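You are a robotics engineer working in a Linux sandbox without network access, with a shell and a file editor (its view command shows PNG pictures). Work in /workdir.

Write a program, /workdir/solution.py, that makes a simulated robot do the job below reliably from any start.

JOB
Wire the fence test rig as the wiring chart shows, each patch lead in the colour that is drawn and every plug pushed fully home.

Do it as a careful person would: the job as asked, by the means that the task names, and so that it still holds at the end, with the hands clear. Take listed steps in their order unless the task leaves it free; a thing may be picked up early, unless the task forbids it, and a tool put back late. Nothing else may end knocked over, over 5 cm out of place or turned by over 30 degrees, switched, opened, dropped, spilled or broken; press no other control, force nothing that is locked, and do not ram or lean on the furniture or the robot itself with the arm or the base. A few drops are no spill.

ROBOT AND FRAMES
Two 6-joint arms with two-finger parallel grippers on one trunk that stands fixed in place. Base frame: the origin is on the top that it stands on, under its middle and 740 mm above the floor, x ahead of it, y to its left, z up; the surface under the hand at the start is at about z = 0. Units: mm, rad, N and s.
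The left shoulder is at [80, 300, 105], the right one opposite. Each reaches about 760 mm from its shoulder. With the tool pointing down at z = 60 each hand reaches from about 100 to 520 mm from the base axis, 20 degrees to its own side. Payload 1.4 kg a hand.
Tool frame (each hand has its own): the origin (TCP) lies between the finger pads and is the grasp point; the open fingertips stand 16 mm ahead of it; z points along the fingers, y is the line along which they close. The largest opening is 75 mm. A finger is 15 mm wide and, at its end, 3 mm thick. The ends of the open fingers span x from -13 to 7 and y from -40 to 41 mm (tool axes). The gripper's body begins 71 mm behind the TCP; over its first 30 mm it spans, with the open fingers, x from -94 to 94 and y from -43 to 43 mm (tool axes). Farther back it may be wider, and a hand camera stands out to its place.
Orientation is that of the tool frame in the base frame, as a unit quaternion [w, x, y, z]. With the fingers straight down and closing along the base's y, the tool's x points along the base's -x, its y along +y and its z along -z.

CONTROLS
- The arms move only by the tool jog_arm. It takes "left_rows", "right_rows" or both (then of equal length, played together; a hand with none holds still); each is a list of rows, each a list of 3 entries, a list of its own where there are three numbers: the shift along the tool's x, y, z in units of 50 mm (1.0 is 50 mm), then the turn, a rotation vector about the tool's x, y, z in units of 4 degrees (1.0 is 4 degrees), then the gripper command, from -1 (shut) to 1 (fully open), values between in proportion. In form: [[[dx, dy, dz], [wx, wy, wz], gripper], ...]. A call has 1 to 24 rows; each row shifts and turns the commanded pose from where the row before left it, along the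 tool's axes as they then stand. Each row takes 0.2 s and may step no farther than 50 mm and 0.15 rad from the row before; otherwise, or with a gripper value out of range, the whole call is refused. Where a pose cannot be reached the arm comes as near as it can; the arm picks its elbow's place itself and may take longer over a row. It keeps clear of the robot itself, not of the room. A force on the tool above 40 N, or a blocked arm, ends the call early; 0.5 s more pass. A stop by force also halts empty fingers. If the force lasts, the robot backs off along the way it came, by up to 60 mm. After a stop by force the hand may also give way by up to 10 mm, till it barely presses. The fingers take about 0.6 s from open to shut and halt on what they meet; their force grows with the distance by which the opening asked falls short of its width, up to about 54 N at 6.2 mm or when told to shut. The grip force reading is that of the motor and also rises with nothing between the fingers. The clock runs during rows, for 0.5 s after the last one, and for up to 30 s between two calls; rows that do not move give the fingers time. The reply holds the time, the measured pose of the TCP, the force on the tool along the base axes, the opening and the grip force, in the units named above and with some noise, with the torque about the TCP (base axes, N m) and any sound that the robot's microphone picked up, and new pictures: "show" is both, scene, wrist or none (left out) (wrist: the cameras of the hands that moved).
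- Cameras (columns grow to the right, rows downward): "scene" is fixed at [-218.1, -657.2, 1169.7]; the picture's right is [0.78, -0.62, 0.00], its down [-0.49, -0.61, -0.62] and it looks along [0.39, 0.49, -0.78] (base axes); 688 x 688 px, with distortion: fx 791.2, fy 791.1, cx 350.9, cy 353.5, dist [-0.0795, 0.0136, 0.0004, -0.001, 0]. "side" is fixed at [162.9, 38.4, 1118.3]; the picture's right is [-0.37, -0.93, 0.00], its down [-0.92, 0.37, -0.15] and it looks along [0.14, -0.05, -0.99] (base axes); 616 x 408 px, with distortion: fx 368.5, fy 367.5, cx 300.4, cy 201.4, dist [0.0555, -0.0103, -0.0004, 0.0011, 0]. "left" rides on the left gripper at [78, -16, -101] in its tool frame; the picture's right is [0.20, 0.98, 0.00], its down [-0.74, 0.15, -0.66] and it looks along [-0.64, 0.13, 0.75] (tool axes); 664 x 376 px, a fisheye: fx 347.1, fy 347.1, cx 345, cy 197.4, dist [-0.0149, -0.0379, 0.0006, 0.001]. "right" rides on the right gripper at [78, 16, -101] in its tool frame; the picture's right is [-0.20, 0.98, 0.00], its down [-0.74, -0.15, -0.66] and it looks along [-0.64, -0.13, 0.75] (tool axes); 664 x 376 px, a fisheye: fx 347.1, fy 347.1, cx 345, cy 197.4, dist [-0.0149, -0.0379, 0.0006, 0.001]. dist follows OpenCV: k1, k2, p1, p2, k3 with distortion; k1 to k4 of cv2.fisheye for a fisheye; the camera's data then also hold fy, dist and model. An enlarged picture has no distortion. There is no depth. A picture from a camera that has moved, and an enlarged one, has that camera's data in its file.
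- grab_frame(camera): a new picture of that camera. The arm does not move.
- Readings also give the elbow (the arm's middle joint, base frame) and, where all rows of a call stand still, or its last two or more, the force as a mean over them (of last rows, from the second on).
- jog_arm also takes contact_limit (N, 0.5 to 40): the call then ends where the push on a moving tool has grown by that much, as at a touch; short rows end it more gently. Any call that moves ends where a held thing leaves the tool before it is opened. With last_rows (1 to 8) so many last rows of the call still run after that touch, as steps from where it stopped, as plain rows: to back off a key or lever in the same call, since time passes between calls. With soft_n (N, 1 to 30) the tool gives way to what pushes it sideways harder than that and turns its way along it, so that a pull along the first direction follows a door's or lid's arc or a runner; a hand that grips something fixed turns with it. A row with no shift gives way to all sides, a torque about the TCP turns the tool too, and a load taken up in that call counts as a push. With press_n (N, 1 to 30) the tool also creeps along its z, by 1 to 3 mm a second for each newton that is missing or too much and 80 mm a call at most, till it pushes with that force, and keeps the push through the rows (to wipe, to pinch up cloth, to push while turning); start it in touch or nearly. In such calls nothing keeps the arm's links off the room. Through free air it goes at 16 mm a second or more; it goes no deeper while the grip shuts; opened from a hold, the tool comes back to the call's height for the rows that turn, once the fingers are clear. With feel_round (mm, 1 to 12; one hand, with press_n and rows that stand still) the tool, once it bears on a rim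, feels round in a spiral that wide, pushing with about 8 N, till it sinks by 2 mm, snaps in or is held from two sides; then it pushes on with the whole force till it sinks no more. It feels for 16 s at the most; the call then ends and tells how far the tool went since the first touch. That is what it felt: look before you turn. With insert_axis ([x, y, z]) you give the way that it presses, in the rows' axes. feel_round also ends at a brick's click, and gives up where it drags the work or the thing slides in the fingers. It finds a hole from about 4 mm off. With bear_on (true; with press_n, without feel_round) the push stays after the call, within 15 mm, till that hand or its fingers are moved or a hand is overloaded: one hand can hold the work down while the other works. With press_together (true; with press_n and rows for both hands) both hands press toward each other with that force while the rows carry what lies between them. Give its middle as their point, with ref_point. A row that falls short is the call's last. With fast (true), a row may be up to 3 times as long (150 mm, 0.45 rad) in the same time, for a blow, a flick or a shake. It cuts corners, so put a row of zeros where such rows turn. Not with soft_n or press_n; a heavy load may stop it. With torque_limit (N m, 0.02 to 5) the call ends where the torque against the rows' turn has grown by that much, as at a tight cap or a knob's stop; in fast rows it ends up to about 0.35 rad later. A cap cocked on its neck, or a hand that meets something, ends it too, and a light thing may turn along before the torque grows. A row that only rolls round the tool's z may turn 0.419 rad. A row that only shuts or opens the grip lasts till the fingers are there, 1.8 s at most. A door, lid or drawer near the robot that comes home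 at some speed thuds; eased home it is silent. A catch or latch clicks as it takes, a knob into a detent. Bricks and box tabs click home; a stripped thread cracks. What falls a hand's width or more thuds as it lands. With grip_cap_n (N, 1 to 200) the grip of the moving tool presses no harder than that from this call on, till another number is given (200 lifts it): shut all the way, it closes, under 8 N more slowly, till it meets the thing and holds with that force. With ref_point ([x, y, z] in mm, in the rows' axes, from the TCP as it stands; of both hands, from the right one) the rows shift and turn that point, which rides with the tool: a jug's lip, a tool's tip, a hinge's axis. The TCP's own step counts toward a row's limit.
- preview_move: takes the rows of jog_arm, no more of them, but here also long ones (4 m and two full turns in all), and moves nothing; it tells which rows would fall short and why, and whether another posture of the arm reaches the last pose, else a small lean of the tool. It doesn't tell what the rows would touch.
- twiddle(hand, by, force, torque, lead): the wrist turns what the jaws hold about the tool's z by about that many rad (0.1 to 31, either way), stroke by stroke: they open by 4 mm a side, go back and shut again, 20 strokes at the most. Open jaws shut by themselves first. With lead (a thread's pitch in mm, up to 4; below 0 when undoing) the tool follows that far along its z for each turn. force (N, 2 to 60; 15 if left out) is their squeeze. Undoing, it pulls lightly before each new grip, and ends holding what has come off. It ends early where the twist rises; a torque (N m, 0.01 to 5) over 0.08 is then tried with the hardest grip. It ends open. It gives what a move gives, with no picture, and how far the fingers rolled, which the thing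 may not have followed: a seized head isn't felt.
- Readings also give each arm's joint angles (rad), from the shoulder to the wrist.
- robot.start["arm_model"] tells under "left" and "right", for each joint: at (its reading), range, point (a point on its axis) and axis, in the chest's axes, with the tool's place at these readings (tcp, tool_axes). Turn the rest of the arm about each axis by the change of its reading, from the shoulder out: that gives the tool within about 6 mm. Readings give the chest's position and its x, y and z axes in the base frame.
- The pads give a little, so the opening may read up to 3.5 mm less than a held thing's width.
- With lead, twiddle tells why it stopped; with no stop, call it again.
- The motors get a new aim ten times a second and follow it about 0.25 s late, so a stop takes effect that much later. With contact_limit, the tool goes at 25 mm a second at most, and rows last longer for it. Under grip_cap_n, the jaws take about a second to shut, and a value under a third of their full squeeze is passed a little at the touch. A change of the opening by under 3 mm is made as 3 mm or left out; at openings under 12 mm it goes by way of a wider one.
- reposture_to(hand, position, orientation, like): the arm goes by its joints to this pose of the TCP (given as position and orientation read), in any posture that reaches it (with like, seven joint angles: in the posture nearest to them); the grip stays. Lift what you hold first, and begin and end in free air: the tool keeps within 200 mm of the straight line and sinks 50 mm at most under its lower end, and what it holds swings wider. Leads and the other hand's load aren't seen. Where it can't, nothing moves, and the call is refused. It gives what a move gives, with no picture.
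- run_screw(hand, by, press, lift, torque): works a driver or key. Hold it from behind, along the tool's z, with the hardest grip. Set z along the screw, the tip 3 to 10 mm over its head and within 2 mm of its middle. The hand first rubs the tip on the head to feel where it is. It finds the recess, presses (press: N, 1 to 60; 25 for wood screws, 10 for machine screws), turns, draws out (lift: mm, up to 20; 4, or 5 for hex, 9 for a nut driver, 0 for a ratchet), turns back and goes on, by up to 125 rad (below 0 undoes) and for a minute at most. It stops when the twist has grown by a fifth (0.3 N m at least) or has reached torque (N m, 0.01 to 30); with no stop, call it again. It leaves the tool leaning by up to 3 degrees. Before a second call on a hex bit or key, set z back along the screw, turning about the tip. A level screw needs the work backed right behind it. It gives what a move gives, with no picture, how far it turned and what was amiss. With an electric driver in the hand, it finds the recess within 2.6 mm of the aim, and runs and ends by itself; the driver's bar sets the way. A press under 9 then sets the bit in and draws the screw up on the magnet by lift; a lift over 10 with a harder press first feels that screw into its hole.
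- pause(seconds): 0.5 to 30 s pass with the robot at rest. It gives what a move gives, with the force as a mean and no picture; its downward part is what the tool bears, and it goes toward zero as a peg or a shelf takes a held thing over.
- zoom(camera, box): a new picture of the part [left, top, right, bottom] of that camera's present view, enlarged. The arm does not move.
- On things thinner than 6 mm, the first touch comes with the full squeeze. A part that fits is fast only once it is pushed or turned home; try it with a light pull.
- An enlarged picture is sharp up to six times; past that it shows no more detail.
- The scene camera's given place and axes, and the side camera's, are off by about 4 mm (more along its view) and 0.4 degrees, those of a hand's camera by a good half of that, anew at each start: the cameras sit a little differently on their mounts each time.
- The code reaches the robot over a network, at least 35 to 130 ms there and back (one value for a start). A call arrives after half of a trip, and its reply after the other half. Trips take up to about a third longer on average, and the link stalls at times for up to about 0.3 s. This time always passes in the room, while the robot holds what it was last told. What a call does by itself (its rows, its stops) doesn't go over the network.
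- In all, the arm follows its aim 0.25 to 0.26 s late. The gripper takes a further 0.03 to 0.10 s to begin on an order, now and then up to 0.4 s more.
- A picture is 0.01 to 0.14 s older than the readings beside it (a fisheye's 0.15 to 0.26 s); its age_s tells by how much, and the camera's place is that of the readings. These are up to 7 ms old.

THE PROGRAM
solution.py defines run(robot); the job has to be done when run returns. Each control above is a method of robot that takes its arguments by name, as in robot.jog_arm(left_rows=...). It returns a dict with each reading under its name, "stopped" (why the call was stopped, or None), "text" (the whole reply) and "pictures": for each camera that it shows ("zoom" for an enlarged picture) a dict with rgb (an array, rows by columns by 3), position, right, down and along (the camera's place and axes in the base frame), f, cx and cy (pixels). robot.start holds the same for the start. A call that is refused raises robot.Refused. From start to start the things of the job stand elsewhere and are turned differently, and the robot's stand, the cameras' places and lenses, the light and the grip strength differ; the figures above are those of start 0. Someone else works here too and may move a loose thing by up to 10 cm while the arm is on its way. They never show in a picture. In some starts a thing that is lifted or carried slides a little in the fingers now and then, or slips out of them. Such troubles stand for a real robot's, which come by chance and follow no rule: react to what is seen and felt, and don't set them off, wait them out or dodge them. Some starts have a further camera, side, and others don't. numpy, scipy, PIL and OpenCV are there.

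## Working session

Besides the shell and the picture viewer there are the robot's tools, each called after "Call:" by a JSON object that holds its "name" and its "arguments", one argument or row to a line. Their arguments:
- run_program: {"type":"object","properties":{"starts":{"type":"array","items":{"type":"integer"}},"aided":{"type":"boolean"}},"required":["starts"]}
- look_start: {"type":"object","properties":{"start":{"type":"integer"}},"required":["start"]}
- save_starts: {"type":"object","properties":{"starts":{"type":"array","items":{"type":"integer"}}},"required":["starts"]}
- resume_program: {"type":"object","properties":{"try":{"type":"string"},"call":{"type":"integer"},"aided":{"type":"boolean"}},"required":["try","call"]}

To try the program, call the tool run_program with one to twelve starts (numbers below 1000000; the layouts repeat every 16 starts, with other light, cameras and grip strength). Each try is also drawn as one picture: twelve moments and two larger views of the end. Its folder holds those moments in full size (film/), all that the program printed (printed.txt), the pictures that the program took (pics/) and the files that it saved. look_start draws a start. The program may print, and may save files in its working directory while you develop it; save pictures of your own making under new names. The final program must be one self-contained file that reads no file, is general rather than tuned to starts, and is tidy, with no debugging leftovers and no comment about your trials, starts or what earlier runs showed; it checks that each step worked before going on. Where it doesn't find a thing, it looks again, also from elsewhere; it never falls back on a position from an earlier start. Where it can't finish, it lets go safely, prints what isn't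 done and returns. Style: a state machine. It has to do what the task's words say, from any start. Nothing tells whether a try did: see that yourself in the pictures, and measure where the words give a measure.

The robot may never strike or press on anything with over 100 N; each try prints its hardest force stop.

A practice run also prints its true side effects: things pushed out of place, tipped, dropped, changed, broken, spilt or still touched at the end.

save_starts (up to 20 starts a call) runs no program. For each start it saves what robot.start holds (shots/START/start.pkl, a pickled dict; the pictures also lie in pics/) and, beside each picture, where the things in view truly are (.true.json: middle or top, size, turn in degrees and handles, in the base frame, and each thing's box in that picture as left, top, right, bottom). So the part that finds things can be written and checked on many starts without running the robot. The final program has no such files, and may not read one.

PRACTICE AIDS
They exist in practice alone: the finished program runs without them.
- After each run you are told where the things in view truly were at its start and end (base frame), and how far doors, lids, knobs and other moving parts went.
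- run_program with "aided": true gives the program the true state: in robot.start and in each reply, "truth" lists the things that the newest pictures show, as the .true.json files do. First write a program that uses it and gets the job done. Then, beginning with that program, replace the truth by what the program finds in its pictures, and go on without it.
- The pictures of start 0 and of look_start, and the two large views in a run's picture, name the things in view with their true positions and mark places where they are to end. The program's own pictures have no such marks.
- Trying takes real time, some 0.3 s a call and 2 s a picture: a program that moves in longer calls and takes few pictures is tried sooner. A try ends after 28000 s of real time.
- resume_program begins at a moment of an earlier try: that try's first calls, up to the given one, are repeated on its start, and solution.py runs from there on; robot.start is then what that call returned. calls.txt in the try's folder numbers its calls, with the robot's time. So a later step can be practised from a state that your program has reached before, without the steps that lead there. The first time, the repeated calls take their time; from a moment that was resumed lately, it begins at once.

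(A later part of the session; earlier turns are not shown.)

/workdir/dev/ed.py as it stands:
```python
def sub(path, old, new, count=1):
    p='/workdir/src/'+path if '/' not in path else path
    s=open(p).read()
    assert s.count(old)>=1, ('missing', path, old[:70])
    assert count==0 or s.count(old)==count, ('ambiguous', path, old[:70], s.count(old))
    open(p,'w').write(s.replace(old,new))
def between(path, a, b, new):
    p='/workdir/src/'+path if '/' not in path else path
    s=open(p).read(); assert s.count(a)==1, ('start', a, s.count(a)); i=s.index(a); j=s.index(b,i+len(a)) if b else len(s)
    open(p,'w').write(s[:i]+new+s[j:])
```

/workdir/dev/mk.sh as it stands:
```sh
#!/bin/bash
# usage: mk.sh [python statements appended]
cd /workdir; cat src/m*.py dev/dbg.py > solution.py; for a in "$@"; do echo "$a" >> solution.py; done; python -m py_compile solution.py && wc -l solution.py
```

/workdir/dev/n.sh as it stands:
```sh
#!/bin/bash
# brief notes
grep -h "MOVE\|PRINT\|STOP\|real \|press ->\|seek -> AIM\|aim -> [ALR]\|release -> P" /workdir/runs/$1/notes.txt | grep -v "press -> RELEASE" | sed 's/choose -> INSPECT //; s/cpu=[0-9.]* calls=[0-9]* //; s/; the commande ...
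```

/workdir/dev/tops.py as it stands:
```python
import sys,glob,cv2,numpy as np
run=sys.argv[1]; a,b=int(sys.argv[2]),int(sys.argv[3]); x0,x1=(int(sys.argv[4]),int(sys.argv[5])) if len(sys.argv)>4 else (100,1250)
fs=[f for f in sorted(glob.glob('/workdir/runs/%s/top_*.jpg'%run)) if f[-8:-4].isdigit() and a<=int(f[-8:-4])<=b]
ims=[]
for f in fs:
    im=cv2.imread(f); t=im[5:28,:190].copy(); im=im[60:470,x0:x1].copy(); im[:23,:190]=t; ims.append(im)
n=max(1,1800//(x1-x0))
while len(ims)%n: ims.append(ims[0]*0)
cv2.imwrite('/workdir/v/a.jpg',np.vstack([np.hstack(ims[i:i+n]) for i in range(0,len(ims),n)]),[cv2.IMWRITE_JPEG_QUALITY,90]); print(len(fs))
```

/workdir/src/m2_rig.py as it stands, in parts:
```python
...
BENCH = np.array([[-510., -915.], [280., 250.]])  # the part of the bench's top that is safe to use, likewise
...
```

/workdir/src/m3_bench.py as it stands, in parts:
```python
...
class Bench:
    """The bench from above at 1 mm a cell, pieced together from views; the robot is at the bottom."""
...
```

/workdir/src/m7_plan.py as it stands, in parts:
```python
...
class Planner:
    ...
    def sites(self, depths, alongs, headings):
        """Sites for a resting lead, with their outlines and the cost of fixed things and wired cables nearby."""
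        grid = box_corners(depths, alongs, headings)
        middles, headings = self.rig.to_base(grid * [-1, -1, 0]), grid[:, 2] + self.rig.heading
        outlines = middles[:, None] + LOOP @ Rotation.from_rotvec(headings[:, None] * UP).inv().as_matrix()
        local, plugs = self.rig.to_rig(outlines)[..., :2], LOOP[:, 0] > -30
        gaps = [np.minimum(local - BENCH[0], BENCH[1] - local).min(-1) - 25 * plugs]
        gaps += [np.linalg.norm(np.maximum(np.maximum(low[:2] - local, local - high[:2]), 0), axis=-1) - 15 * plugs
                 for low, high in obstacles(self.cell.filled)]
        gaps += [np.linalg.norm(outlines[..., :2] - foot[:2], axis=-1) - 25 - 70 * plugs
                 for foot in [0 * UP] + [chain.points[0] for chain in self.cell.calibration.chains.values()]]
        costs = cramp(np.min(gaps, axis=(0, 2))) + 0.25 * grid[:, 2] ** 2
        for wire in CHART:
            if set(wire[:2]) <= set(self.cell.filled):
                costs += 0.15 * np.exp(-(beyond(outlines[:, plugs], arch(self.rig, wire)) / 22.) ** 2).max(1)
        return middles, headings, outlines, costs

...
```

```bash
cd /workdir; cat > /tmp/e.py <<'EOF'
exec(open('/workdir/dev/ed.py').read())
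sub('m7_plan.py', """        gaps = [np.minimum(local - BENCH[0], BENCH[1] - local).min(-1) - 25 * plugs]
""", """        gaps = [np.minimum(local - BENCH[0], BENCH[1] - local).min(-1) - 25 * plugs,
                outlines[..., 0] - (Bench.FAR - Bench.SHAPE[0]) + 15.]
""")
sub('/workdir/dev/tops.py', "im[60:470,x0:x1]", "im[r0:r1,x0:x1]")
sub('/workdir/dev/tops.py', "(100,1250)\n", "(0,1408)\nr0,r1=(int(sys.argv[6]),int(sys.argv[7])) if len(sys.argv)>6 else (180,672)\nsc=float(sys.argv[8]) if len(sys.argv)>8 else 0.64\n")
sub('/workdir/dev/tops.py', "ims.append(im)\n", "ims.append(cv2.resize(im,None,fx=sc,fy=sc,interpolation=cv2.INTER_AREA))\n")
sub('/workdir/dev/tops.py', "n=max(1,1800//(x1-x0))", "n=max(1,int(1810//((x1-x0)*sc)))")
EOF
python /tmp/e.py; timeout 550 python dev/ps.py 0 4 5 7 2>&1 | tail -8; dev/mk.sh "STOP_AFTER=34"
```

```text
start 4 covers {'K370': {'Y468': 17}}
   21 moves cpu 46: [R591 r u800 d150 h0] G683>W7 Y468>W8 K370>W6 [R265 l u-140 d10 h0] K178>W4 R93>W3 [R591 r u432 d134 h0] R591>W5 [K-12 l u145 d134 h0] K-12>W2 [R265 l u86 d158 h23] R265>W1
start 5 covers {}
   23 moves cpu 59: [Y489 r u780 d150 h0] K393>W6 [R297 r u280 d250 h52] R583>W5 G665>W7 [R101 l u-140 d170 h0] K198>W4 [R101 l u111 d158 h0] R101>W1 [Y489 r u612 d134 h0] Y489>W8 [R297 r u200 d134 h0] R297>W3 [K-43 l u145 d206 h0] K-43>W2
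start 7 covers {'R597': {'Y489': 6}, 'K189': {'R87': 24}, 'Y489': {'R597': 5}}
   24 moves cpu 40: [Y489 r u820 d-70 h0] K393>W6 [R597 l u400 d130 h0] R597>W5 G702>W7 [Y489 r u612 d134 h-23] Y489>W8 [R87 l u-100 d130 h0] [R296 l u-140 d-150 h0] [K189 l u320 d190 h-52] K81>W2 K189>W4 [R87 l u200 d134 h23] R87>W3 [R296 l u36 d134 h-23] R296>W1
2209 solution.py
```

Call:
{"name": "run_program", "arguments": {
  "starts": [0,1,2,4,5,7]
}}

```text
start 0: the program ran to its end; ended at 2164 s after 935 calls; force stops 0; side effects: none; picture: runs/019_start0/film.png
truly, at the start (base frame, mm): red patch lead middle [206.0, 272.0, 3.0]; red plug middle [314.0, 252.0, 7.0], turned -114.0 degrees; red plug middle [294.0, 207.0, 7.0], turned -114.0 degrees; black patch lead middle [282.0, 417.0, 3.0]; black plug middle [393.0, 415.0, 7.0], turned -104.0 degrees; black plug middle [380.0, 366.0, 7.0], turned -104.0 degrees; red patch lead middle [230.0, -12.0, 5.0]; red plug middle [322.0, 47.0, 7.0], turned -68.0 degrees; red plug middle [339.0, 4.0, 7.0], turned -73.0 degrees; black patch lead middle [270.0, 125.0, 3.0]; black plug middle [370.0, 172.0, 7.0], turned -78.0 degrees; black plug middle [381.0, 124.0, 7.0], turned -78.0 degrees; red patch lead middle [252.0, -293.0, 6.0]; red plug middle [349.0, -243.0, 7.0], turned -74.0 degrees; red plug middle [362.0, -284.0, 8.0], turned -77.0 degrees; black patch lead middle [247.0, -49.0, 3.0]
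truly, at the end (base frame, mm): red patch lead middle [326.0, 211.0, 21.0]; red plug middle [414.0, 312.0, 35.0], turned -90.0 degrees; red plug middle [414.0, 90.0, 35.0], turned -91.0 degrees; black patch lead middle [248.0, 260.0, 11.0]; black plug middle [414.0, 278.0, 35.0], turned -90.0 degrees; black plug middle [161.0, 123.0, 8.0], turned 166.0 degrees; red patch lead middle [313.0, -129.0, 21.0]; red plug middle [414.0, -46.0, 35.0], turned -90.0 degrees; red plug middle [414.0, -193.0, 35.0], turned -91.0 degrees; black patch lead middle [316.0, 77.0, 18.0]; black plug middle [414.0, 168.0, 35.0], turned -90.0 degrees; black plug middle [414.0, -12.0, 35.0], turned -90.0 degrees; red patch lead middle [316.0, 110.0, 17.0]; red plug middle [414.0, 202.0, 35.0], turned -90.0 degrees; red plug middle [414.0, 22.0, 35.0], turned -90.0 degrees; black patch lead middle [309.0, -121.0, 17.0]
[419] grasp: the left arm was stopped
[551] Could not make out a red plug
[625] Could not make out a red plug
[705] Could not make out a black plug
[717] relay: the left arm was stopped
[813] Could not make out a black plug
[911] Could not make out a black plug
[935] Not wired: SOLAR - to PV - (black)

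start 1: the program ran to its end; ended at 1581 s after 698 calls; force stops 0; side effects: none; picture: runs/019_start1/film.png
truly, at the start (base frame, mm): red patch lead middle [321.0, 219.0, 3.0]; red plug middle [425.0, 256.0, 7.0], turned -84.0 degrees; red plug middle [430.0, 207.0, 7.0], turned -79.0 degrees; black patch lead middle [228.0, 287.0, 3.0]; black plug middle [307.0, 365.0, 7.0], turned -59.0 degrees; black plug middle [333.0, 322.0, 7.0], turned -59.0 degrees; red patch lead middle [283.0, 15.0, 3.0]; red plug middle [385.0, 57.0, 7.0], turned -81.0 degrees; red plug middle [393.0, 8.0, 7.0], turned -81.0 degrees; black patch lead middle [275.0, 145.0, 3.0]; black plug middle [382.0, 170.0, 7.0], turned -89.0 degrees; black plug middle [383.0, 120.0, 7.0], turned -91.0 degrees; red patch lead middle [311.0, -309.0, 3.0]; red plug middle [407.0, -255.0, 7.0], turned -74.0 degrees; red plug middle [421.0, -303.0, 7.0], turned -74.0 degrees; black patch lead middle [287.0, -84.0, 3.0]
truly, at the end (base frame, mm): red patch lead middle [366.0, 114.0, 17.0]; red plug middle [464.0, 202.0, 35.0], turned -90.0 degrees; red plug middle [464.0, 22.0, 35.0], turned -91.0 degrees; black patch lead middle [327.0, 266.0, 12.0]; black plug middle [464.0, 278.0, 35.0], turned -90.0 degrees; black plug middle [356.0, 149.0, 14.0], turned -144.0 degrees; red patch lead middle [373.0, 198.0, 18.0]; red plug middle [464.0, 312.0, 35.0], turned -90.0 degrees; red plug middle [464.0, 90.0, 35.0], turned -90.0 degrees; black patch lead middle [367.0, 80.0, 16.0]; black plug middle [464.0, 168.0, 35.0], turned -90.0 degrees; black plug middle [464.0, -12.0, 35.0], turned -90.0 degrees; red patch lead middle [362.0, -119.0, 17.0]; red plug middle [464.0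, -46.0, 35.0], turned -90.0 degrees; red plug middle [464.0, -193.0, 35.0], turned -90.0 degrees; black patch lead middle [366.0, -91.0, 20.0]
[568] Could not make out a black plug
[578] Could not make out a black plug
[588] Could not make out a black plug
[598] Could not make out a black plug
[613] survey: the left arm was stopped
[641] Could not make out a black plug
[651] Could not make out a black plug
[661] Could not make out a black plug
[671] Could not make out a black plug
[681] Could not make out a black plug
[691] Could not make out a black plug
[698] Not wired: SOLAR - to PV - (black)

start 2: the program ran to its end; ended at 1752 s after 708 calls; force stops 0; side effects: none; picture: runs/019_start2/film.png
truly, at the start (base frame, mm): red patch lead middle [258.0, 108.0, 4.0]; red plug middle [326.0, 197.0, 7.0], turned -49.0 degrees; red plug middle [356.0, 156.0, 7.0], turned -52.0 degrees; black patch lead middle [273.0, 272.0, 3.0]; black plug middle [373.0, 319.0, 7.0], turned -78.0 degrees; black plug middle [383.0, 270.0, 7.0], turned -78.0 degrees; red patch lead middle [315.0, -26.0, 4.0]; red plug middle [419.0, 14.0, 7.0], turned -81.0 degrees; red plug middle [424.0, -37.0, 7.0], turned -84.0 degrees; black patch lead middle [315.0, 97.0, 3.0]; black plug middle [424.0, 119.0, 7.0], turned -92.0 degrees; black plug middle [422.0, 70.0, 7.0], turned -92.0 degrees; red patch lead middle [303.0, -372.0, 3.0]; red plug middle [390.0, -305.0, 7.0], turned -65.0 degrees; red plug middle [411.0, -350.0, 7.0], turned -65.0 degrees; black patch lead middle [277.0, -88.0, 4.0]
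truly, at the end (base frame, mm): red patch lead middle [365.0, 63.0, 18.0]; red plug middle [464.0, 152.0, 35.0], turned -90.0 degrees; red plug middle [464.0, -28.0, 35.0], turned -91.0 degrees; black patch lead middle [372.0, 118.0, 17.0]; black plug middle [464.0, 228.0, 35.0], turned -90.0 degrees; black plug middle [463.0, 6.0, 35.0], turned -91.0 degrees; red patch lead middle [372.0, 152.0, 21.0]; red plug middle [464.0, 262.0, 35.0], turned -90.0 degrees; red plug middle [464.0, 40.0, 35.0], turned -90.0 degrees; black patch lead middle [424.0, 2.0, 45.0]; black plug middle [464.0, 117.0, 35.0], turned -88.0 degrees; black plug middle [464.0, -62.0, 35.0], turned -90.0 degrees; red patch lead middle [362.0, -170.0, 18.0]; red plug middle [464.0, -96.0, 35.0], turned -90.0 degrees; red plug middle [464.0, -243.0, 35.0], turned -90.0 degrees; black patch lead middle [410.0, -214.0, 32.0]
[448] Could not make out a black plug
[616] Could not make out a red plug
[708] The rig is wired as the chart shows.

start 4: the program ran to its end; ended at 1286 s after 563 calls; force stops 0; side effects: none; picture: runs/019_start4/film.png
truly, at the start (base frame, mm): red patch lead middle [287.0, 109.0, 3.0]; red plug middle [392.0, 142.0, 7.0], turned -86.0 degrees; red plug middle [396.0, 92.0, 7.0], turned -86.0 degrees; black patch lead middle [233.0, 267.0, 3.0]; black plug middle [341.0, 248.0, 7.0], turned -113.0 degrees; black plug middle [322.0, 202.0, 7.0], turned -113.0 degrees; red patch lead middle [298.0, -81.0, 3.0]; red plug middle [397.0, -33.0, 7.0], turned -77.0 degrees; red plug middle [408.0, -81.0, 7.0], turned -77.0 degrees; black patch lead middle [304.0, 34.0, 3.0]; black plug middle [412.0, 58.0, 7.0], turned -91.0 degrees; black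 plug middle [411.0, 8.0, 7.0], turned -91.0 degrees; red patch lead middle [297.0, -343.0, 3.0]; red plug middle [407.0, -356.0, 7.0], turned -110.0 degrees; red plug middle [390.0, -403.0, 7.0], turned -110.0 degrees; black patch lead middle [302.0, -212.0, 3.0]
truly, at the end (base frame, mm): red patch lead middle [366.0, 12.0, 18.0]; red plug middle [464.0, 102.0, 35.0], turned -90.0 degrees; red plug middle [464.0, -78.0, 35.0], turned -90.0 degrees; black patch lead middle [372.0, 67.0, 19.0]; black plug middle [464.0, 178.0, 35.0], turned -89.0 degrees; black plug middle [464.0, -44.0, 35.0], turned -90.0 degrees; red patch lead middle [372.0, 103.0, 23.0]; red plug middle [464.0, 212.0, 35.0], turned -90.0 degrees; red plug middle [464.0, -10.0, 35.0], turned -90.0 degrees; black patch lead middle [366.0, -22.0, 18.0]; black plug middle [464.0, 68.0, 35.0], turned -90.0 degrees; black plug middle [464.0, -112.0, 35.0], turned -90.0 degrees; red patch lead middle [362.0, -219.0, 17.0]; red plug middle [464.0, -146.0, 35.0], turned -90.0 degrees; red plug middle [464.0, -293.0, 35.0], turned -90.0 degrees; black patch lead middle [408.0, -262.0, 30.0]
[447] Could not make out a black plug
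[563] The rig is wired as the chart shows.

start 5: the program ran to its end; ended at 1468 s after 644 calls; force stops 0; side effects: none; picture: runs/019_start5/film.png
truly, at the start (base frame, mm): red patch lead middle [218.0, 160.0, 3.0]; red plug middle [326.0, 185.0, 7.0], turned -90.0 degrees; red plug middle [326.0, 135.0, 7.0], turned -90.0 degrees; black patch lead middle [291.0, 292.0, 3.0]; black plug middle [393.0, 333.0, 7.0], turned -82.0 degrees; black plug middle [401.0, 283.0, 7.0], turned -82.0 degrees; red patch lead middle [279.0, -28.0, 3.0]; red plug middle [388.0, -9.0, 7.0], turned -93.0 degrees; red plug middle [385.0, -59.0, 7.0], turned -93.0 degrees; black patch lead middle [320.0, 83.0, 3.0]; black plug middle [430.0, 88.0, 7.0], turned -101.0 degrees; black plug middle [421.0, 39.0, 7.0], turned -101.0 degrees; red patch lead middle [310.0, -337.0, 3.0]; red plug middle [404.0, -296.0, 7.0], turned -67.0 degrees; red plug middle [424.0, -342.0, 7.0], turned -67.0 degrees; black patch lead middle [287.0, -155.0, 3.0]
truly, at the end (base frame, mm): red patch lead middle [372.0, 148.0, 18.0]; red plug middle [464.0, 262.0, 35.0], turned -89.0 degrees; red plug middle [464.0, 41.0, 35.0], turned -92.0 degrees; black patch lead middle [381.0, 105.0, 22.0]; black plug middle [464.0, 228.0, 35.0], turned -90.0 degrees; black plug middle [464.0, 6.0, 35.0], turned -91.0 degrees; red patch lead middle [366.0, 61.0, 19.0]; red plug middle [464.0, 152.0, 35.0], turned -90.0 degrees; red plug middle [464.0, -28.0, 35.0], turned -90.0 degrees; black patch lead middle [366.0, 28.0, 17.0]; black plug middle [464.0, 118.0, 35.0], turned -90.0 degrees; black plug middle [464.0, -62.0, 35.0], turned -90.0 degrees; red patch lead middle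 [363.0, -157.0, 21.0]; red plug middle [464.0, -96.0, 35.0], turned -90.0 degrees; red plug middle [464.0, -243.0, 35.0], turned -90.0 degrees; black patch lead middle [358.0, -167.0, 18.0]
[417] Could not make out a red plug
[427] Could not make out a red plug
[437] Could not make out a red plug
[644] The rig is wired as the chart shows.

start 7: the program ran to its end; ended at 1282 s after 543 calls; force stops 2, the hardest at 45 N; side effects: rig black lead3 is still touched; picture: runs/019_start7/film.png
truly, at the start (base frame, mm): red patch lead middle [190.0, 301.0, 4.0]; red plug middle [286.0, 351.0, 7.0], turned -76.0 degrees; red plug middle [302.0, 306.0, 8.0], turned -78.0 degrees; black patch lead middle [294.0, 377.0, 3.0]; black plug middle [383.0, 356.0, 7.0], turned -90.0 degrees; black plug middle [383.0, 306.0, 7.0], turned -90.0 degrees; red patch lead middle [254.0, 128.0, 3.0]; red plug middle [364.0, 141.0, 7.0], turned -96.0 degrees; red plug middle [358.0, 92.0, 7.0], turned -96.0 degrees; black patch lead middle [184.0, 270.0, 4.0]; black plug middle [310.0, 249.0, 7.0], turned -108.0 degrees; black plug middle [245.0, 193.0, 8.0], turned -117.0 degrees; red patch lead middle [211.0, -146.0, 4.0]; red plug middle [319.0, -162.0, 8.0], turned -109.0 degrees; red plug middle [302.0, -210.0, 7.0], turned -114.0 degrees; black patch lead middle [265.0, 39.0, 3.0]
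truly, at the end (base frame, mm): red patch lead middle [323.0, 197.0, 54.0]; red plug middle [414.0, 302.0, 35.0], turned -89.0 degrees; red plug middle [414.0, 122.0, 35.0], turned -90.0 degrees; black patch lead middle [436.0, 562.0, 3.0]; black plug middle [523.0, 569.0, 8.0], turned -78.0 degrees; red patch lead middle [311.0, -19.0, 20.0]; red plug middle [414.0, 54.0, 35.0], turned -90.0 degrees; red plug middle [414.0, -93.0, 35.0], turned -90.0 degrees; black patch lead middle [278.0, 159.0, 103.0]; black plug middle [254.0, 196.0, 43.0], turned -89.0 degrees; black plug middle [413.0, 89.0, 37.0], turned -95.0 degrees; red patch lead middle [187.0, 508.0, 3.0]; red plug middle [287.0, 551.0, 8.0], turned -78.0 degrees; red plug middle [299.0, 504.0, 8.0], turned -81.0 degrees; black patch lead middle [308.0, -21.0, 18.0]; black plug middle [414.0, 20.0, 35.0], turned -90.0 degrees
[524] survey: the left arm was stopped
[525] survey: the left arm was stopped
[528] survey: the left arm was stopped
[533] survey: the left arm was stopped
[534] survey: the left arm was stopped
[535] survey: the left arm was stopped
[536] survey: the left arm was stopped
[537] survey: the left arm was stopped
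[538] survey: the left arm was stopped
[539] survey: the left arm was stopped
[540] survey: the left arm was stopped
[541] survey: the left arm was stopped
[542] survey: the left arm was stopped
[543] finish: the left arm was stopped
```

```bash
cd /workdir; for s in 0 1; do echo == $s; dev/n.sh 019_start$s; done
```

```text
== 0
[71] t=146 MOVE 1: right red end 0 u=554 hd=16 -> None RELAY u=775 d=130 hd=-1 tilt 0.7 False
[92] t=205 MOVE 2: right green end 1 u=711 hd=-36 -> METER EARTH 
[114] t=253 MOVE 3: right green end 0 u=662 hd=-16 -> ENERGISER EARTH 
[121] aim -> LAY_DOWN t=271 tip [ -18.1 -132.   -28.7]
[129] t=287 MOVE 4: right green end 0 u=609 hd=23 -> ENERGISER EARTH 
[151] t=338 MOVE 5: right yellow end 1 u=496 hd=-22 -> METER FENCE 
[173] t=392 MOVE 6: right yellow end 0 u=446 hd=64 -> ENERGISER FENCE 
[196] t=444 MOVE 7: left red end 1 u=303 hd=19 -> None RELAY u=616 d=210 hd=-52 tilt 0.7 False
[216] t=508 MOVE 8: right black end 1 u=407 hd=-11 -> ENERGISER - 
[238] t=557 MOVE 9: right black end 0 u=359 hd=22 -> OUT - 
[260] t=606 MOVE 10: left black end 1 u=188 hd=13 -> BAT - 
[283] t=658 MOVE 11: left black end 0 u=142 hd=39 -> BATTERY - 
[307] t=716 MOVE 12: left red end 0 u=59 hd=-24 -> SOLAR + 
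[330] t=766 MOVE 13: left red end 1 u=114 hd=-55 -> PV + 
[370] t=857 MOVE 14: right red end 1 u=815 hd=-18 -> None RELAY u=455 d=168 hd=-23 tilt 0.7 False
[391] t=913 MOVE 15: left red end 0 u=446 hd=-51 -> None RELAY u=175 d=134 hd=-1 tilt 0.7 False
[413] t=966 MOVE 16: left red end 1 u=617 hd=-52 -> None RELAY u=457 d=134 hd=-1 tilt 0.7 False
[419] PRINT grasp: the left arm was stopped
[504] t=1182 MOVE 17: left red end 1 u=151 hd=7 -> None RELAY u=225 d=134 hd=-1 tilt 0.7 False
[525] t=1233 MOVE 18: left red end 1 u=225 hd=-1 -> BAT + 
[547] t=1277 MOVE 19: left red end 0 u=159 hd=46 -> BATTERY + 
[551] PRINT Could not make out a red plug
[557] t=1302 MOVE 20: left red end 0 u=172 hd=62 -> None shift u=110 d=91 hd=-1 tilt 0.3 False
[577] t=1350 MOVE 21: left red end 0 u=107 hd=44 -> BATTERY + 
[601] t=1404 MOVE 22: left black end 1 u=-55 hd=-18 -> None RELAY u=170 d=134 hd=-1 tilt 0.7 False
[621] t=1454 MOVE 23: left red end 1 u=-177 hd=68 -> None RELAY u=-35 d=130 hd=-1 tilt 0.0 False
[625] PRINT Could not make out a red plug
[701] t=1632 MOVE 24: left black end 0 u=141 hd=-7 -> SOLAR - 
[705] PRINT Could not make out a black plug
[709] t=1650 MOVE 25: left red end 1 u=-168 hd=62 -> None RELAY u=-35 d=130 hd=-1 tilt 0.0 False
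[717] PRINT relay: the left arm was stopped
[742] t=1727 MOVE 26: left red end 1 u=-92 hd=-5 -> None RELAY u=457 d=134 hd=-1 tilt 0.7 False
[763] t=1780 MOVE 27: right red end 1 u=456 hd=-26 -> ENERGISER + 
[786] t=1832 MOVE 28: right red end 0 u=377 hd=53 -> OUT + 
[808] t=1877 MOVE 29: left black end 1 u=163 hd=8 -> None RELAY u=170 d=134 hd=-1 tilt 0.7 False
[813] PRINT Could not make out a black plug
[819] t=1906 MOVE 30: left black end 1 u=167 hd=7 -> None RELAY u=170 d=134 hd=-1 tilt 0.7 False
[868] t=2008 MOVE 31: left black end 0 u=102 hd=-6 -> None RELAY u=120 d=134 hd=-1 tilt 0.3 False
[885] t=2047 MOVE 32: left black end 0 u=115 hd=-0 -> SOLAR - 
[907] t=2093 MOVE 33: left black end 1 u=165 hd=-0 -> PV - 
[911] PRINT Could not make out a black plug
[917] choose -> TUG t=2115 MOVE 34: right black end 1 u=154 hd=0 -> None TUG u=123 d=269 hd=-40 tilt 0.7 True
[935] PRINT Not wired: SOLAR - to PV - (black)
[935] real 3717 s
== 1
[66] t=138 MOVE 1: right yellow end 0 u=434 hd=-2 -> None RELAY u=795 d=190 hd=4 tilt 0.7 False
[86] t=195 MOVE 2: right red end 0 u=565 hd=20 -> None RELAY u=395 d=150 hd=4 tilt 0.7 False
[104] t=244 MOVE 3: right red end 1 u=431 hd=19 -> ENERGISER + 
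[128] t=297 MOVE 4: right red end 0 u=372 hd=58 -> OUT + 
[150] t=345 MOVE 5: right green end 0 u=675 hd=7 -> ENERGISER EARTH 
[174] t=399 MOVE 6: right green end 1 u=723 hd=-41 -> METER EARTH 
[196] t=447 MOVE 7: left red end 0 u=253 hd=13 -> None RELAY u=-165 d=-50 hd=3 tilt 0.7 False
[218] t=510 MOVE 8: left black end 1 u=193 hd=1 -> BAT - 
[240] t=558 MOVE 9: left black end 0 u=138 hd=52 -> BATTERY - 
[262] t=608 MOVE 10: left red end 1 u=106 hd=14 -> BAT + 
[284] t=654 MOVE 11: left red end 0 u=69 hd=55 -> BATTERY + 
[306] t=702 MOVE 12: right yellow end 0 u=799 hd=-16 -> None RELAY u=586 d=134 hd=4 tilt 0.7 False
[327] t=755 MOVE 13: right yellow end 1 u=635 hd=-3 -> METER FENCE 
[349] t=803 MOVE 14: right yellow end 0 u=562 hd=33 -> ENERGISER FENCE 
[371] t=847 MOVE 15: right black end 1 u=900 hd=-75 -> None RELAY u=456 d=134 hd=4 tilt 0.7 False
[391] t=900 MOVE 16: right black end 0 u=452 hd=29 -> None RELAY u=406 d=134 hd=4 tilt 0.7 False
[411] t=948 MOVE 17: right black end 0 u=407 hd=2 -> OUT - 
[435] t=997 MOVE 18: right black end 1 u=436 hd=11 -> ENERGISER - 
[457] t=1040 MOVE 19: left red end 1 u=-127 hd=14 -> None RELAY u=134 d=148 hd=26 tilt 0.7 False
[476] t=1092 MOVE 20: left red end 1 u=136 hd=26 -> PV + 
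[498] t=1138 MOVE 21: left red end 0 u=61 hd=69 -> SOLAR + 
[522] t=1190 MOVE 22: left black end 0 u=-55 hd=36 -> None RELAY u=120 d=134 hd=4 tilt 0.0 False
[540] t=1237 MOVE 23: left black end 0 u=116 hd=6 -> SOLAR - 
[564] t=1286 MOVE 24: left black end 1 u=193 hd=-45 -> PV - 
[568] PRINT Could not make out a black plug
[574] t=1310 MOVE 25: left black end 1 u=171 hd=-45 -> PV - 
[578] PRINT Could not make out a black plug
[584] t=1331 MOVE 26: left black end 1 u=169 hd=-45 -> PV - 
[588] PRINT Could not make out a black plug
[594] t=1351 MOVE 27: left black end 1 u=170 hd=-45 -> PV - 
[598] PRINT Could not make out a black plug
[604] choose -> TUG t=1372 MOVE 28: left black end 1 u=169 hd=-45 -> None TUG u=29 d=264 hd=-81 tilt 0.3 False
[637] t=1448 MOVE 29: left black end 1 u=162 hd=-46 -> None shift u=256 d=211 hd=4 tilt 0.7 False
[641] PRINT Could not make out a black plug
[647] t=1471 MOVE 30: left black end 1 u=158 hd=-45 -> PV - 
[651] PRINT Could not make out a black plug
[657] t=1491 MOVE 31: left black end 1 u=157 hd=-45 -> PV - 
[661] PRINT Could not make out a black plug
[667] t=1512 MOVE 32: left black end 1 u=157 hd=-45 -> None shift u=256 d=211 hd=4 tilt 0.7 False
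[671] PRINT Could not make out a black plug
[677] t=1534 MOVE 33: left black end 1 u=157 hd=-45 -> None shift u=256 d=211 hd=4 tilt 0.7 False
[681] PRINT Could not make out a black plug
[687] t=1556 MOVE 34: left black end 1 u=158 hd=-45 -> None shift u=256 d=211 hd=4 tilt 0.7 False
[691] PRINT Could not make out a black plug
[698] PRINT Not wired: SOLAR - to PV - (black)
[698] real 2759 s
```

View /workdir/runs/019_start2/film.png

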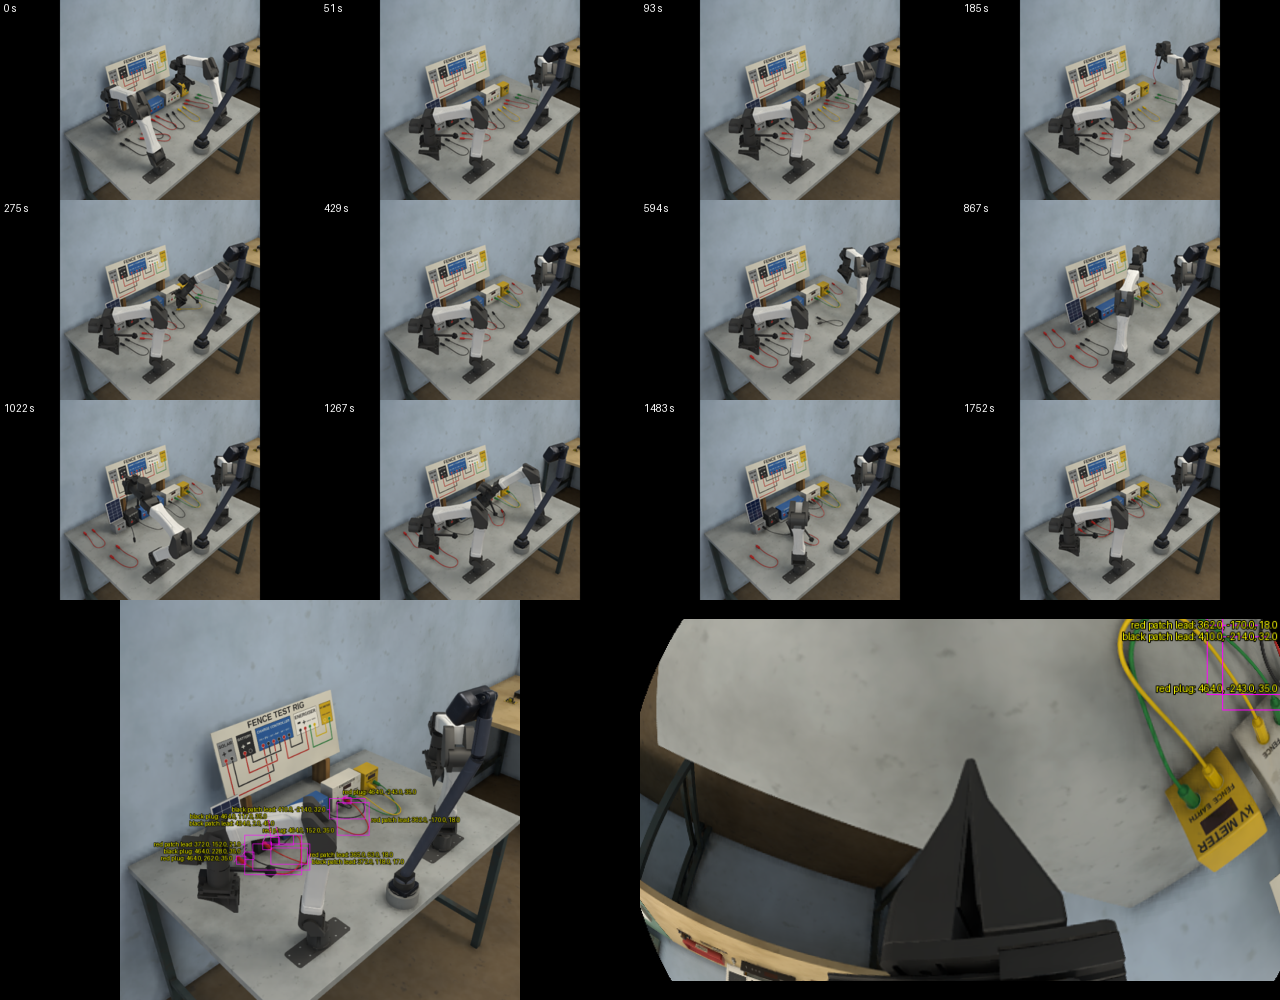

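```bash
cd /workdir; python dev/tops.py 019_start0 0 420 0 1408 180 672 0.64; sed -n '/^\[11[0-9]\]/p;/^\[12[0-9]\]/p' runs/019_start0/notes.txt | cut -c1-200 | head -30
```

```text
17
[110]   slide err [0.9 1.7 2.7] [-0.  -0.3  0.2] tipz 61.4
[110] release -> SURVEY t=246 cpu=0.5 calls=3 
[114] survey -> CHOOSE t=253 cpu=2.1 calls=4 
[114] choose -> INSPECT t=253 cpu=4.5 calls=0 MOVE 3: right green end 0 u=662 hd=-16 -> ENERGISER EARTH 
[117]   settle err [-0.4 -0.2  0.4] fric [2.2 7.7 9.4 6.7 3.3 2.4]
[118]   fit 0.62 green [ 377.6 -353.9    7.6] moved [ 1.1 -1.5  0.7] [-7.3  0.2 -1.5] in hand [ 12.4  -1.2 -36.5]
[118] inspect -> GRASP t=266 cpu=0.7 calls=4 
[119]   slide err [1.4 1.1 0. ] [ 0.2 -0.1  0.3] tipz 19.8
[120]   slide err [ 5.1 -0.2  8. ] [-0.1 -1.6  0.2] tipz 8.9
[121]   grip 0.0 13.2 54.1
[121] grasp -> AIM t=271 cpu=0.0 calls=3 
[121] aim -> LAY_DOWN t=271 cpu=0.0 calls=0 tip [ -18.1 -132.   -28.7]
[123]   slide err [ 0.4 -0.7 -0.7] [-0.2  0.4 -0.1] tipz 9.7
[124]   grip 27.0 27.3 0.1
[125]   slide err [0.8 0.6 0.8] [-0.  -0.2  0.1] tipz 37.1
[125] lay_down -> SURVEY t=279 cpu=2.2 calls=4 
[129] survey -> CHOOSE t=287 cpu=2.2 calls=4 
[129] choose -> INSPECT t=287 cpu=5.1 calls=0 MOVE 4: right green end 0 u=609 hd=23 -> ENERGISER EARTH 
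```

View /workdir/v/a.jpg

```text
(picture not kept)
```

```bash
cd /workdir; python dev/tops.py 019_start0 421 1000 80 1000 180 672 0.65; sed -n '/^\[41[3-9]\]/p' runs/019_start0/notes.txt | cut -c1-200 | head -30;  sed -n '/^\[71[0-9]\]/p' runs/019_start0/notes.txt | cut -c1-200 | head -30
```

```text
24
[413] survey -> CHOOSE t=966 cpu=3.4 calls=6 
[413] choose -> INSPECT t=966 cpu=2.6 calls=0 MOVE 16: left red end 1 u=617 hd=-52 -> None RELAY u=457 d=134 hd=-1 tilt 0.7 False
[416]   settle err [-1.9  0.9 -5.2] fric [1.6 4.5 7.4 4.  3.5 2.4]
[417]   fit 0.87 red [ 210.4 -300.7   11.4] moved [-4.5  1.7  4.5] [-0.4  0.1  0.4] in hand [  8.8   2.7 -26.9]
[417] inspect -> GRASP t=976 cpu=0.6 calls=4 
[418]   slide err [-0.3  0.4 -5.2] [ 0.5  0.3 -0.2] tipz 17.9
[419] STOP None ["left hand out of reach, approached as far as the arm canrow 3 (row 3: the arm would meet the robot's body; short by 3.0 mm and 0.0 rad)"]
[419] PRINT grasp: the left arm was stopped
[419] recover -> SURVEY t=979 cpu=0.1 calls=0 
[712]   settle err [-0.9 -1.2 -0.4] fric [3.1 8.8 8.2 4.  5.7 4.9]
[713]   fit 0.74 red [181.2 477.8   8.2] moved [-2.5 -1.3  1.3] [-1.2 -2.9 -0.1] in hand [ 23.8  -1.6 -25.1]
[713] inspect -> GRASP t=1662 cpu=0.6 calls=4 
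[714]   slide err [-1.   1.1  1. ] [-0.  -0.   0.3] tipz 24.6
[715]   slide err [-0.9 -0.1  1.7] [-0.3  0.1  0.1] tipz 6.3
[716]   grip 0.0 13.8 54.6
[716] grasp -> RELAY t=1667 cpu=0.0 calls=3 
[717] STOP None ["left hand out of reach, approached as far as the arm canrow 19 (row 19: the arm can't take that pose from this posture; short by 23.0 mm and 0.122 rad)"]
[717] PRINT relay: the left arm was stopped
[717] recover -> LAY_DOWN t=1672 cpu=0.0 calls=0 
[719]   slide err [-1.2  0.3 -1.4] [ 0.2  0.2 -0.1] tipz 6.9
```

View /workdir/v/a.jpg

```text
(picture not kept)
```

```bash
cd /workdir; cat > dev/fits.py <<'EOF'
import sys,cv2,numpy as np
ims=[]
for a in sys.argv[3:]:
    r,n=a.split(':'); im=cv2.imread('/workdir/runs/%s/fit_%04d.jpg'%(r,int(n))); s=int(sys.argv[2]); im=cv2.resize(im,(s,s),interpolation=cv2.INTER_AREA); cv2.putText(im,r,(5,s-8),0,0.6,(0,255,255),2); ims.append(im)
n=int(sys.argv[1])
while len(ims)%n: ims.append(ims[0]*0)
cv2.imwrite('/workdir/v/b.jpg',np.vstack([np.hstack(ims[i:i+n]) for i in range(0,len(ims),n)]),[cv2.IMWRITE_JPEG_QUALITY,90])
EOF
python dev/fits.py 4 440 019_start0:551 019_start0:625 019_start0:705 019_start0:813 019_start0:911 019_start1:568 019_start1:578 019_start1:641 019_start2:448 019_start2:616 019_start4:447 019_start5:417; grep -h -B1 "Could not make" runs/019_start*/notes.txt | grep fit | cut -c1-150
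```

```text
[551]   fit 0.32 red [288.8 149.2   5.2] moved [-3.9 -0.8 -1.7] [-4.8 -2.7  6.3] in hand [  6.9  -0.  -38.7]
[625]   fit 0.52 red [181.4 480.1   4.7] moved [-9.6 -0.7 -2.2] [-1.9 -1.7 -0. ] in hand [ 21.2  -0.1 -33.7]
[705]   fit 0.53 black [301.9 169.5   9.2] moved [ 1.3 -0.4  2.3] [-0.7  1.4 -0.2] in hand [ 12.3  -0.9 -32.8]
[813]   fit 0.42 black [297.  141.    8.8] moved [ 1.4 -7.2  1.9] [ 9.1 -2.  -2.9] in hand [ 12.9  -7.5 -36.3]
[911]   fit 0.37 black [302.9 152.3  11.2] moved [2.9 6.4 4.3] [-1.3 -1.3 -0.9] in hand [ 13.    7.  -34.4]
[568]   fit 0.47 black [365.  136.2   6.4] moved [ 1.5  1.9 -0.5] [ 3.2 -3.4  3.4] in hand [ 12.1   1.2 -37.9]
[578]   fit 0.33 black [359.8 158.1   7.4] moved [-0.2  1.   0.5] [15.5 -1.  -5.9] in hand [ 11.    1.5 -35.9]
[588]   fit 0.33 black [360.4 157.7   6.9] moved [ 1.5 -1.2 -0. ] [15.3 -1.1 -5.4] in hand [ 12.8  -1.2 -37.1]
[598]   fit 0.32 black [356.1 151.5   6.9] moved [ 2.  -7.4 -0. ] [ 8.7 -1.6  3. ] in hand [ 12.9  -6.7 -37.8]
[641]   fit 0.36 black [344.1 161.4  11.1] moved [ 1.8 -4.   4.2] [ 4.4 -0.5 -0.6] in hand [ 15.2  -1.  -31. ]
[651]   fit 0.37 black [338.3 164.4   6.8] moved [-0.3 -8.  -0.1] [-3.1  1.8  4.1] in hand [ 10.3  -8.9 -38. ]
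[661]   fit 0.41 black [338.6 167.1   4.6] moved [-1.7 -6.3 -2.3] [6.5 4.1 3.9] in hand [  9.3  -5.3 -38.9]
[671]   fit 0.36 black [339.7 163.9   7.5] moved [ 1.3 -7.7  0.6] [2.1 0.  3.3] in hand [ 14.5  -6.7 -33.8]
[681]   fit 0.35 black [338.7 167.8   5.3] moved [-2.2 -5.4 -1.6] [3.  3.2 6.5] in hand [  8.1  -4.6 -39.2]
[691]   fit 0.36 black [338.4 167.2   4.9] moved [-2.1 -5.5 -2. ] [-2.1  3.4  5.6] in hand [  9.8  -5.8 -38.4]
[448]   fit 0.52 black [345.4 111.    7. ] moved [1.2 0.2 0.1] [-8.7 -2.5 -0.3] in hand [ 10.9   2.  -36.3]
[616]   fit 0.39 red [329.   37.6   7.3] moved [-3.6 -4.2  0.4] [ 0.2 -0.7  5. ] in hand [  7.3  -6.2 -36.6]
[447]   fit 0.35 black [319.3  58.1   7.3] moved [-3.3  2.3  0.4] [ 6.1  1.2 -5.3] in hand [  5.1   1.1 -37.2]
[417]   fit 0.54 red [353.2  93.7   9.4] moved [-0.  -0.2  2.5] [ 4.9 -1.4 -0.4] in hand [ 11.8  -0.2 -33.2]
[427]   fit 0.51 red [353.6  94.    8.5] moved [ 0.2 -0.   1.6] [ 5.2  1.6 -0.1] in hand [ 10.    2.1 -34.9]
[437]   fit 0.53 red [352.3  93.8   9.3] moved [-1.2 -0.3  2.4] [ 5.   1.2 -0.6] in hand [ 11.8  -1.8 -33.2]
```

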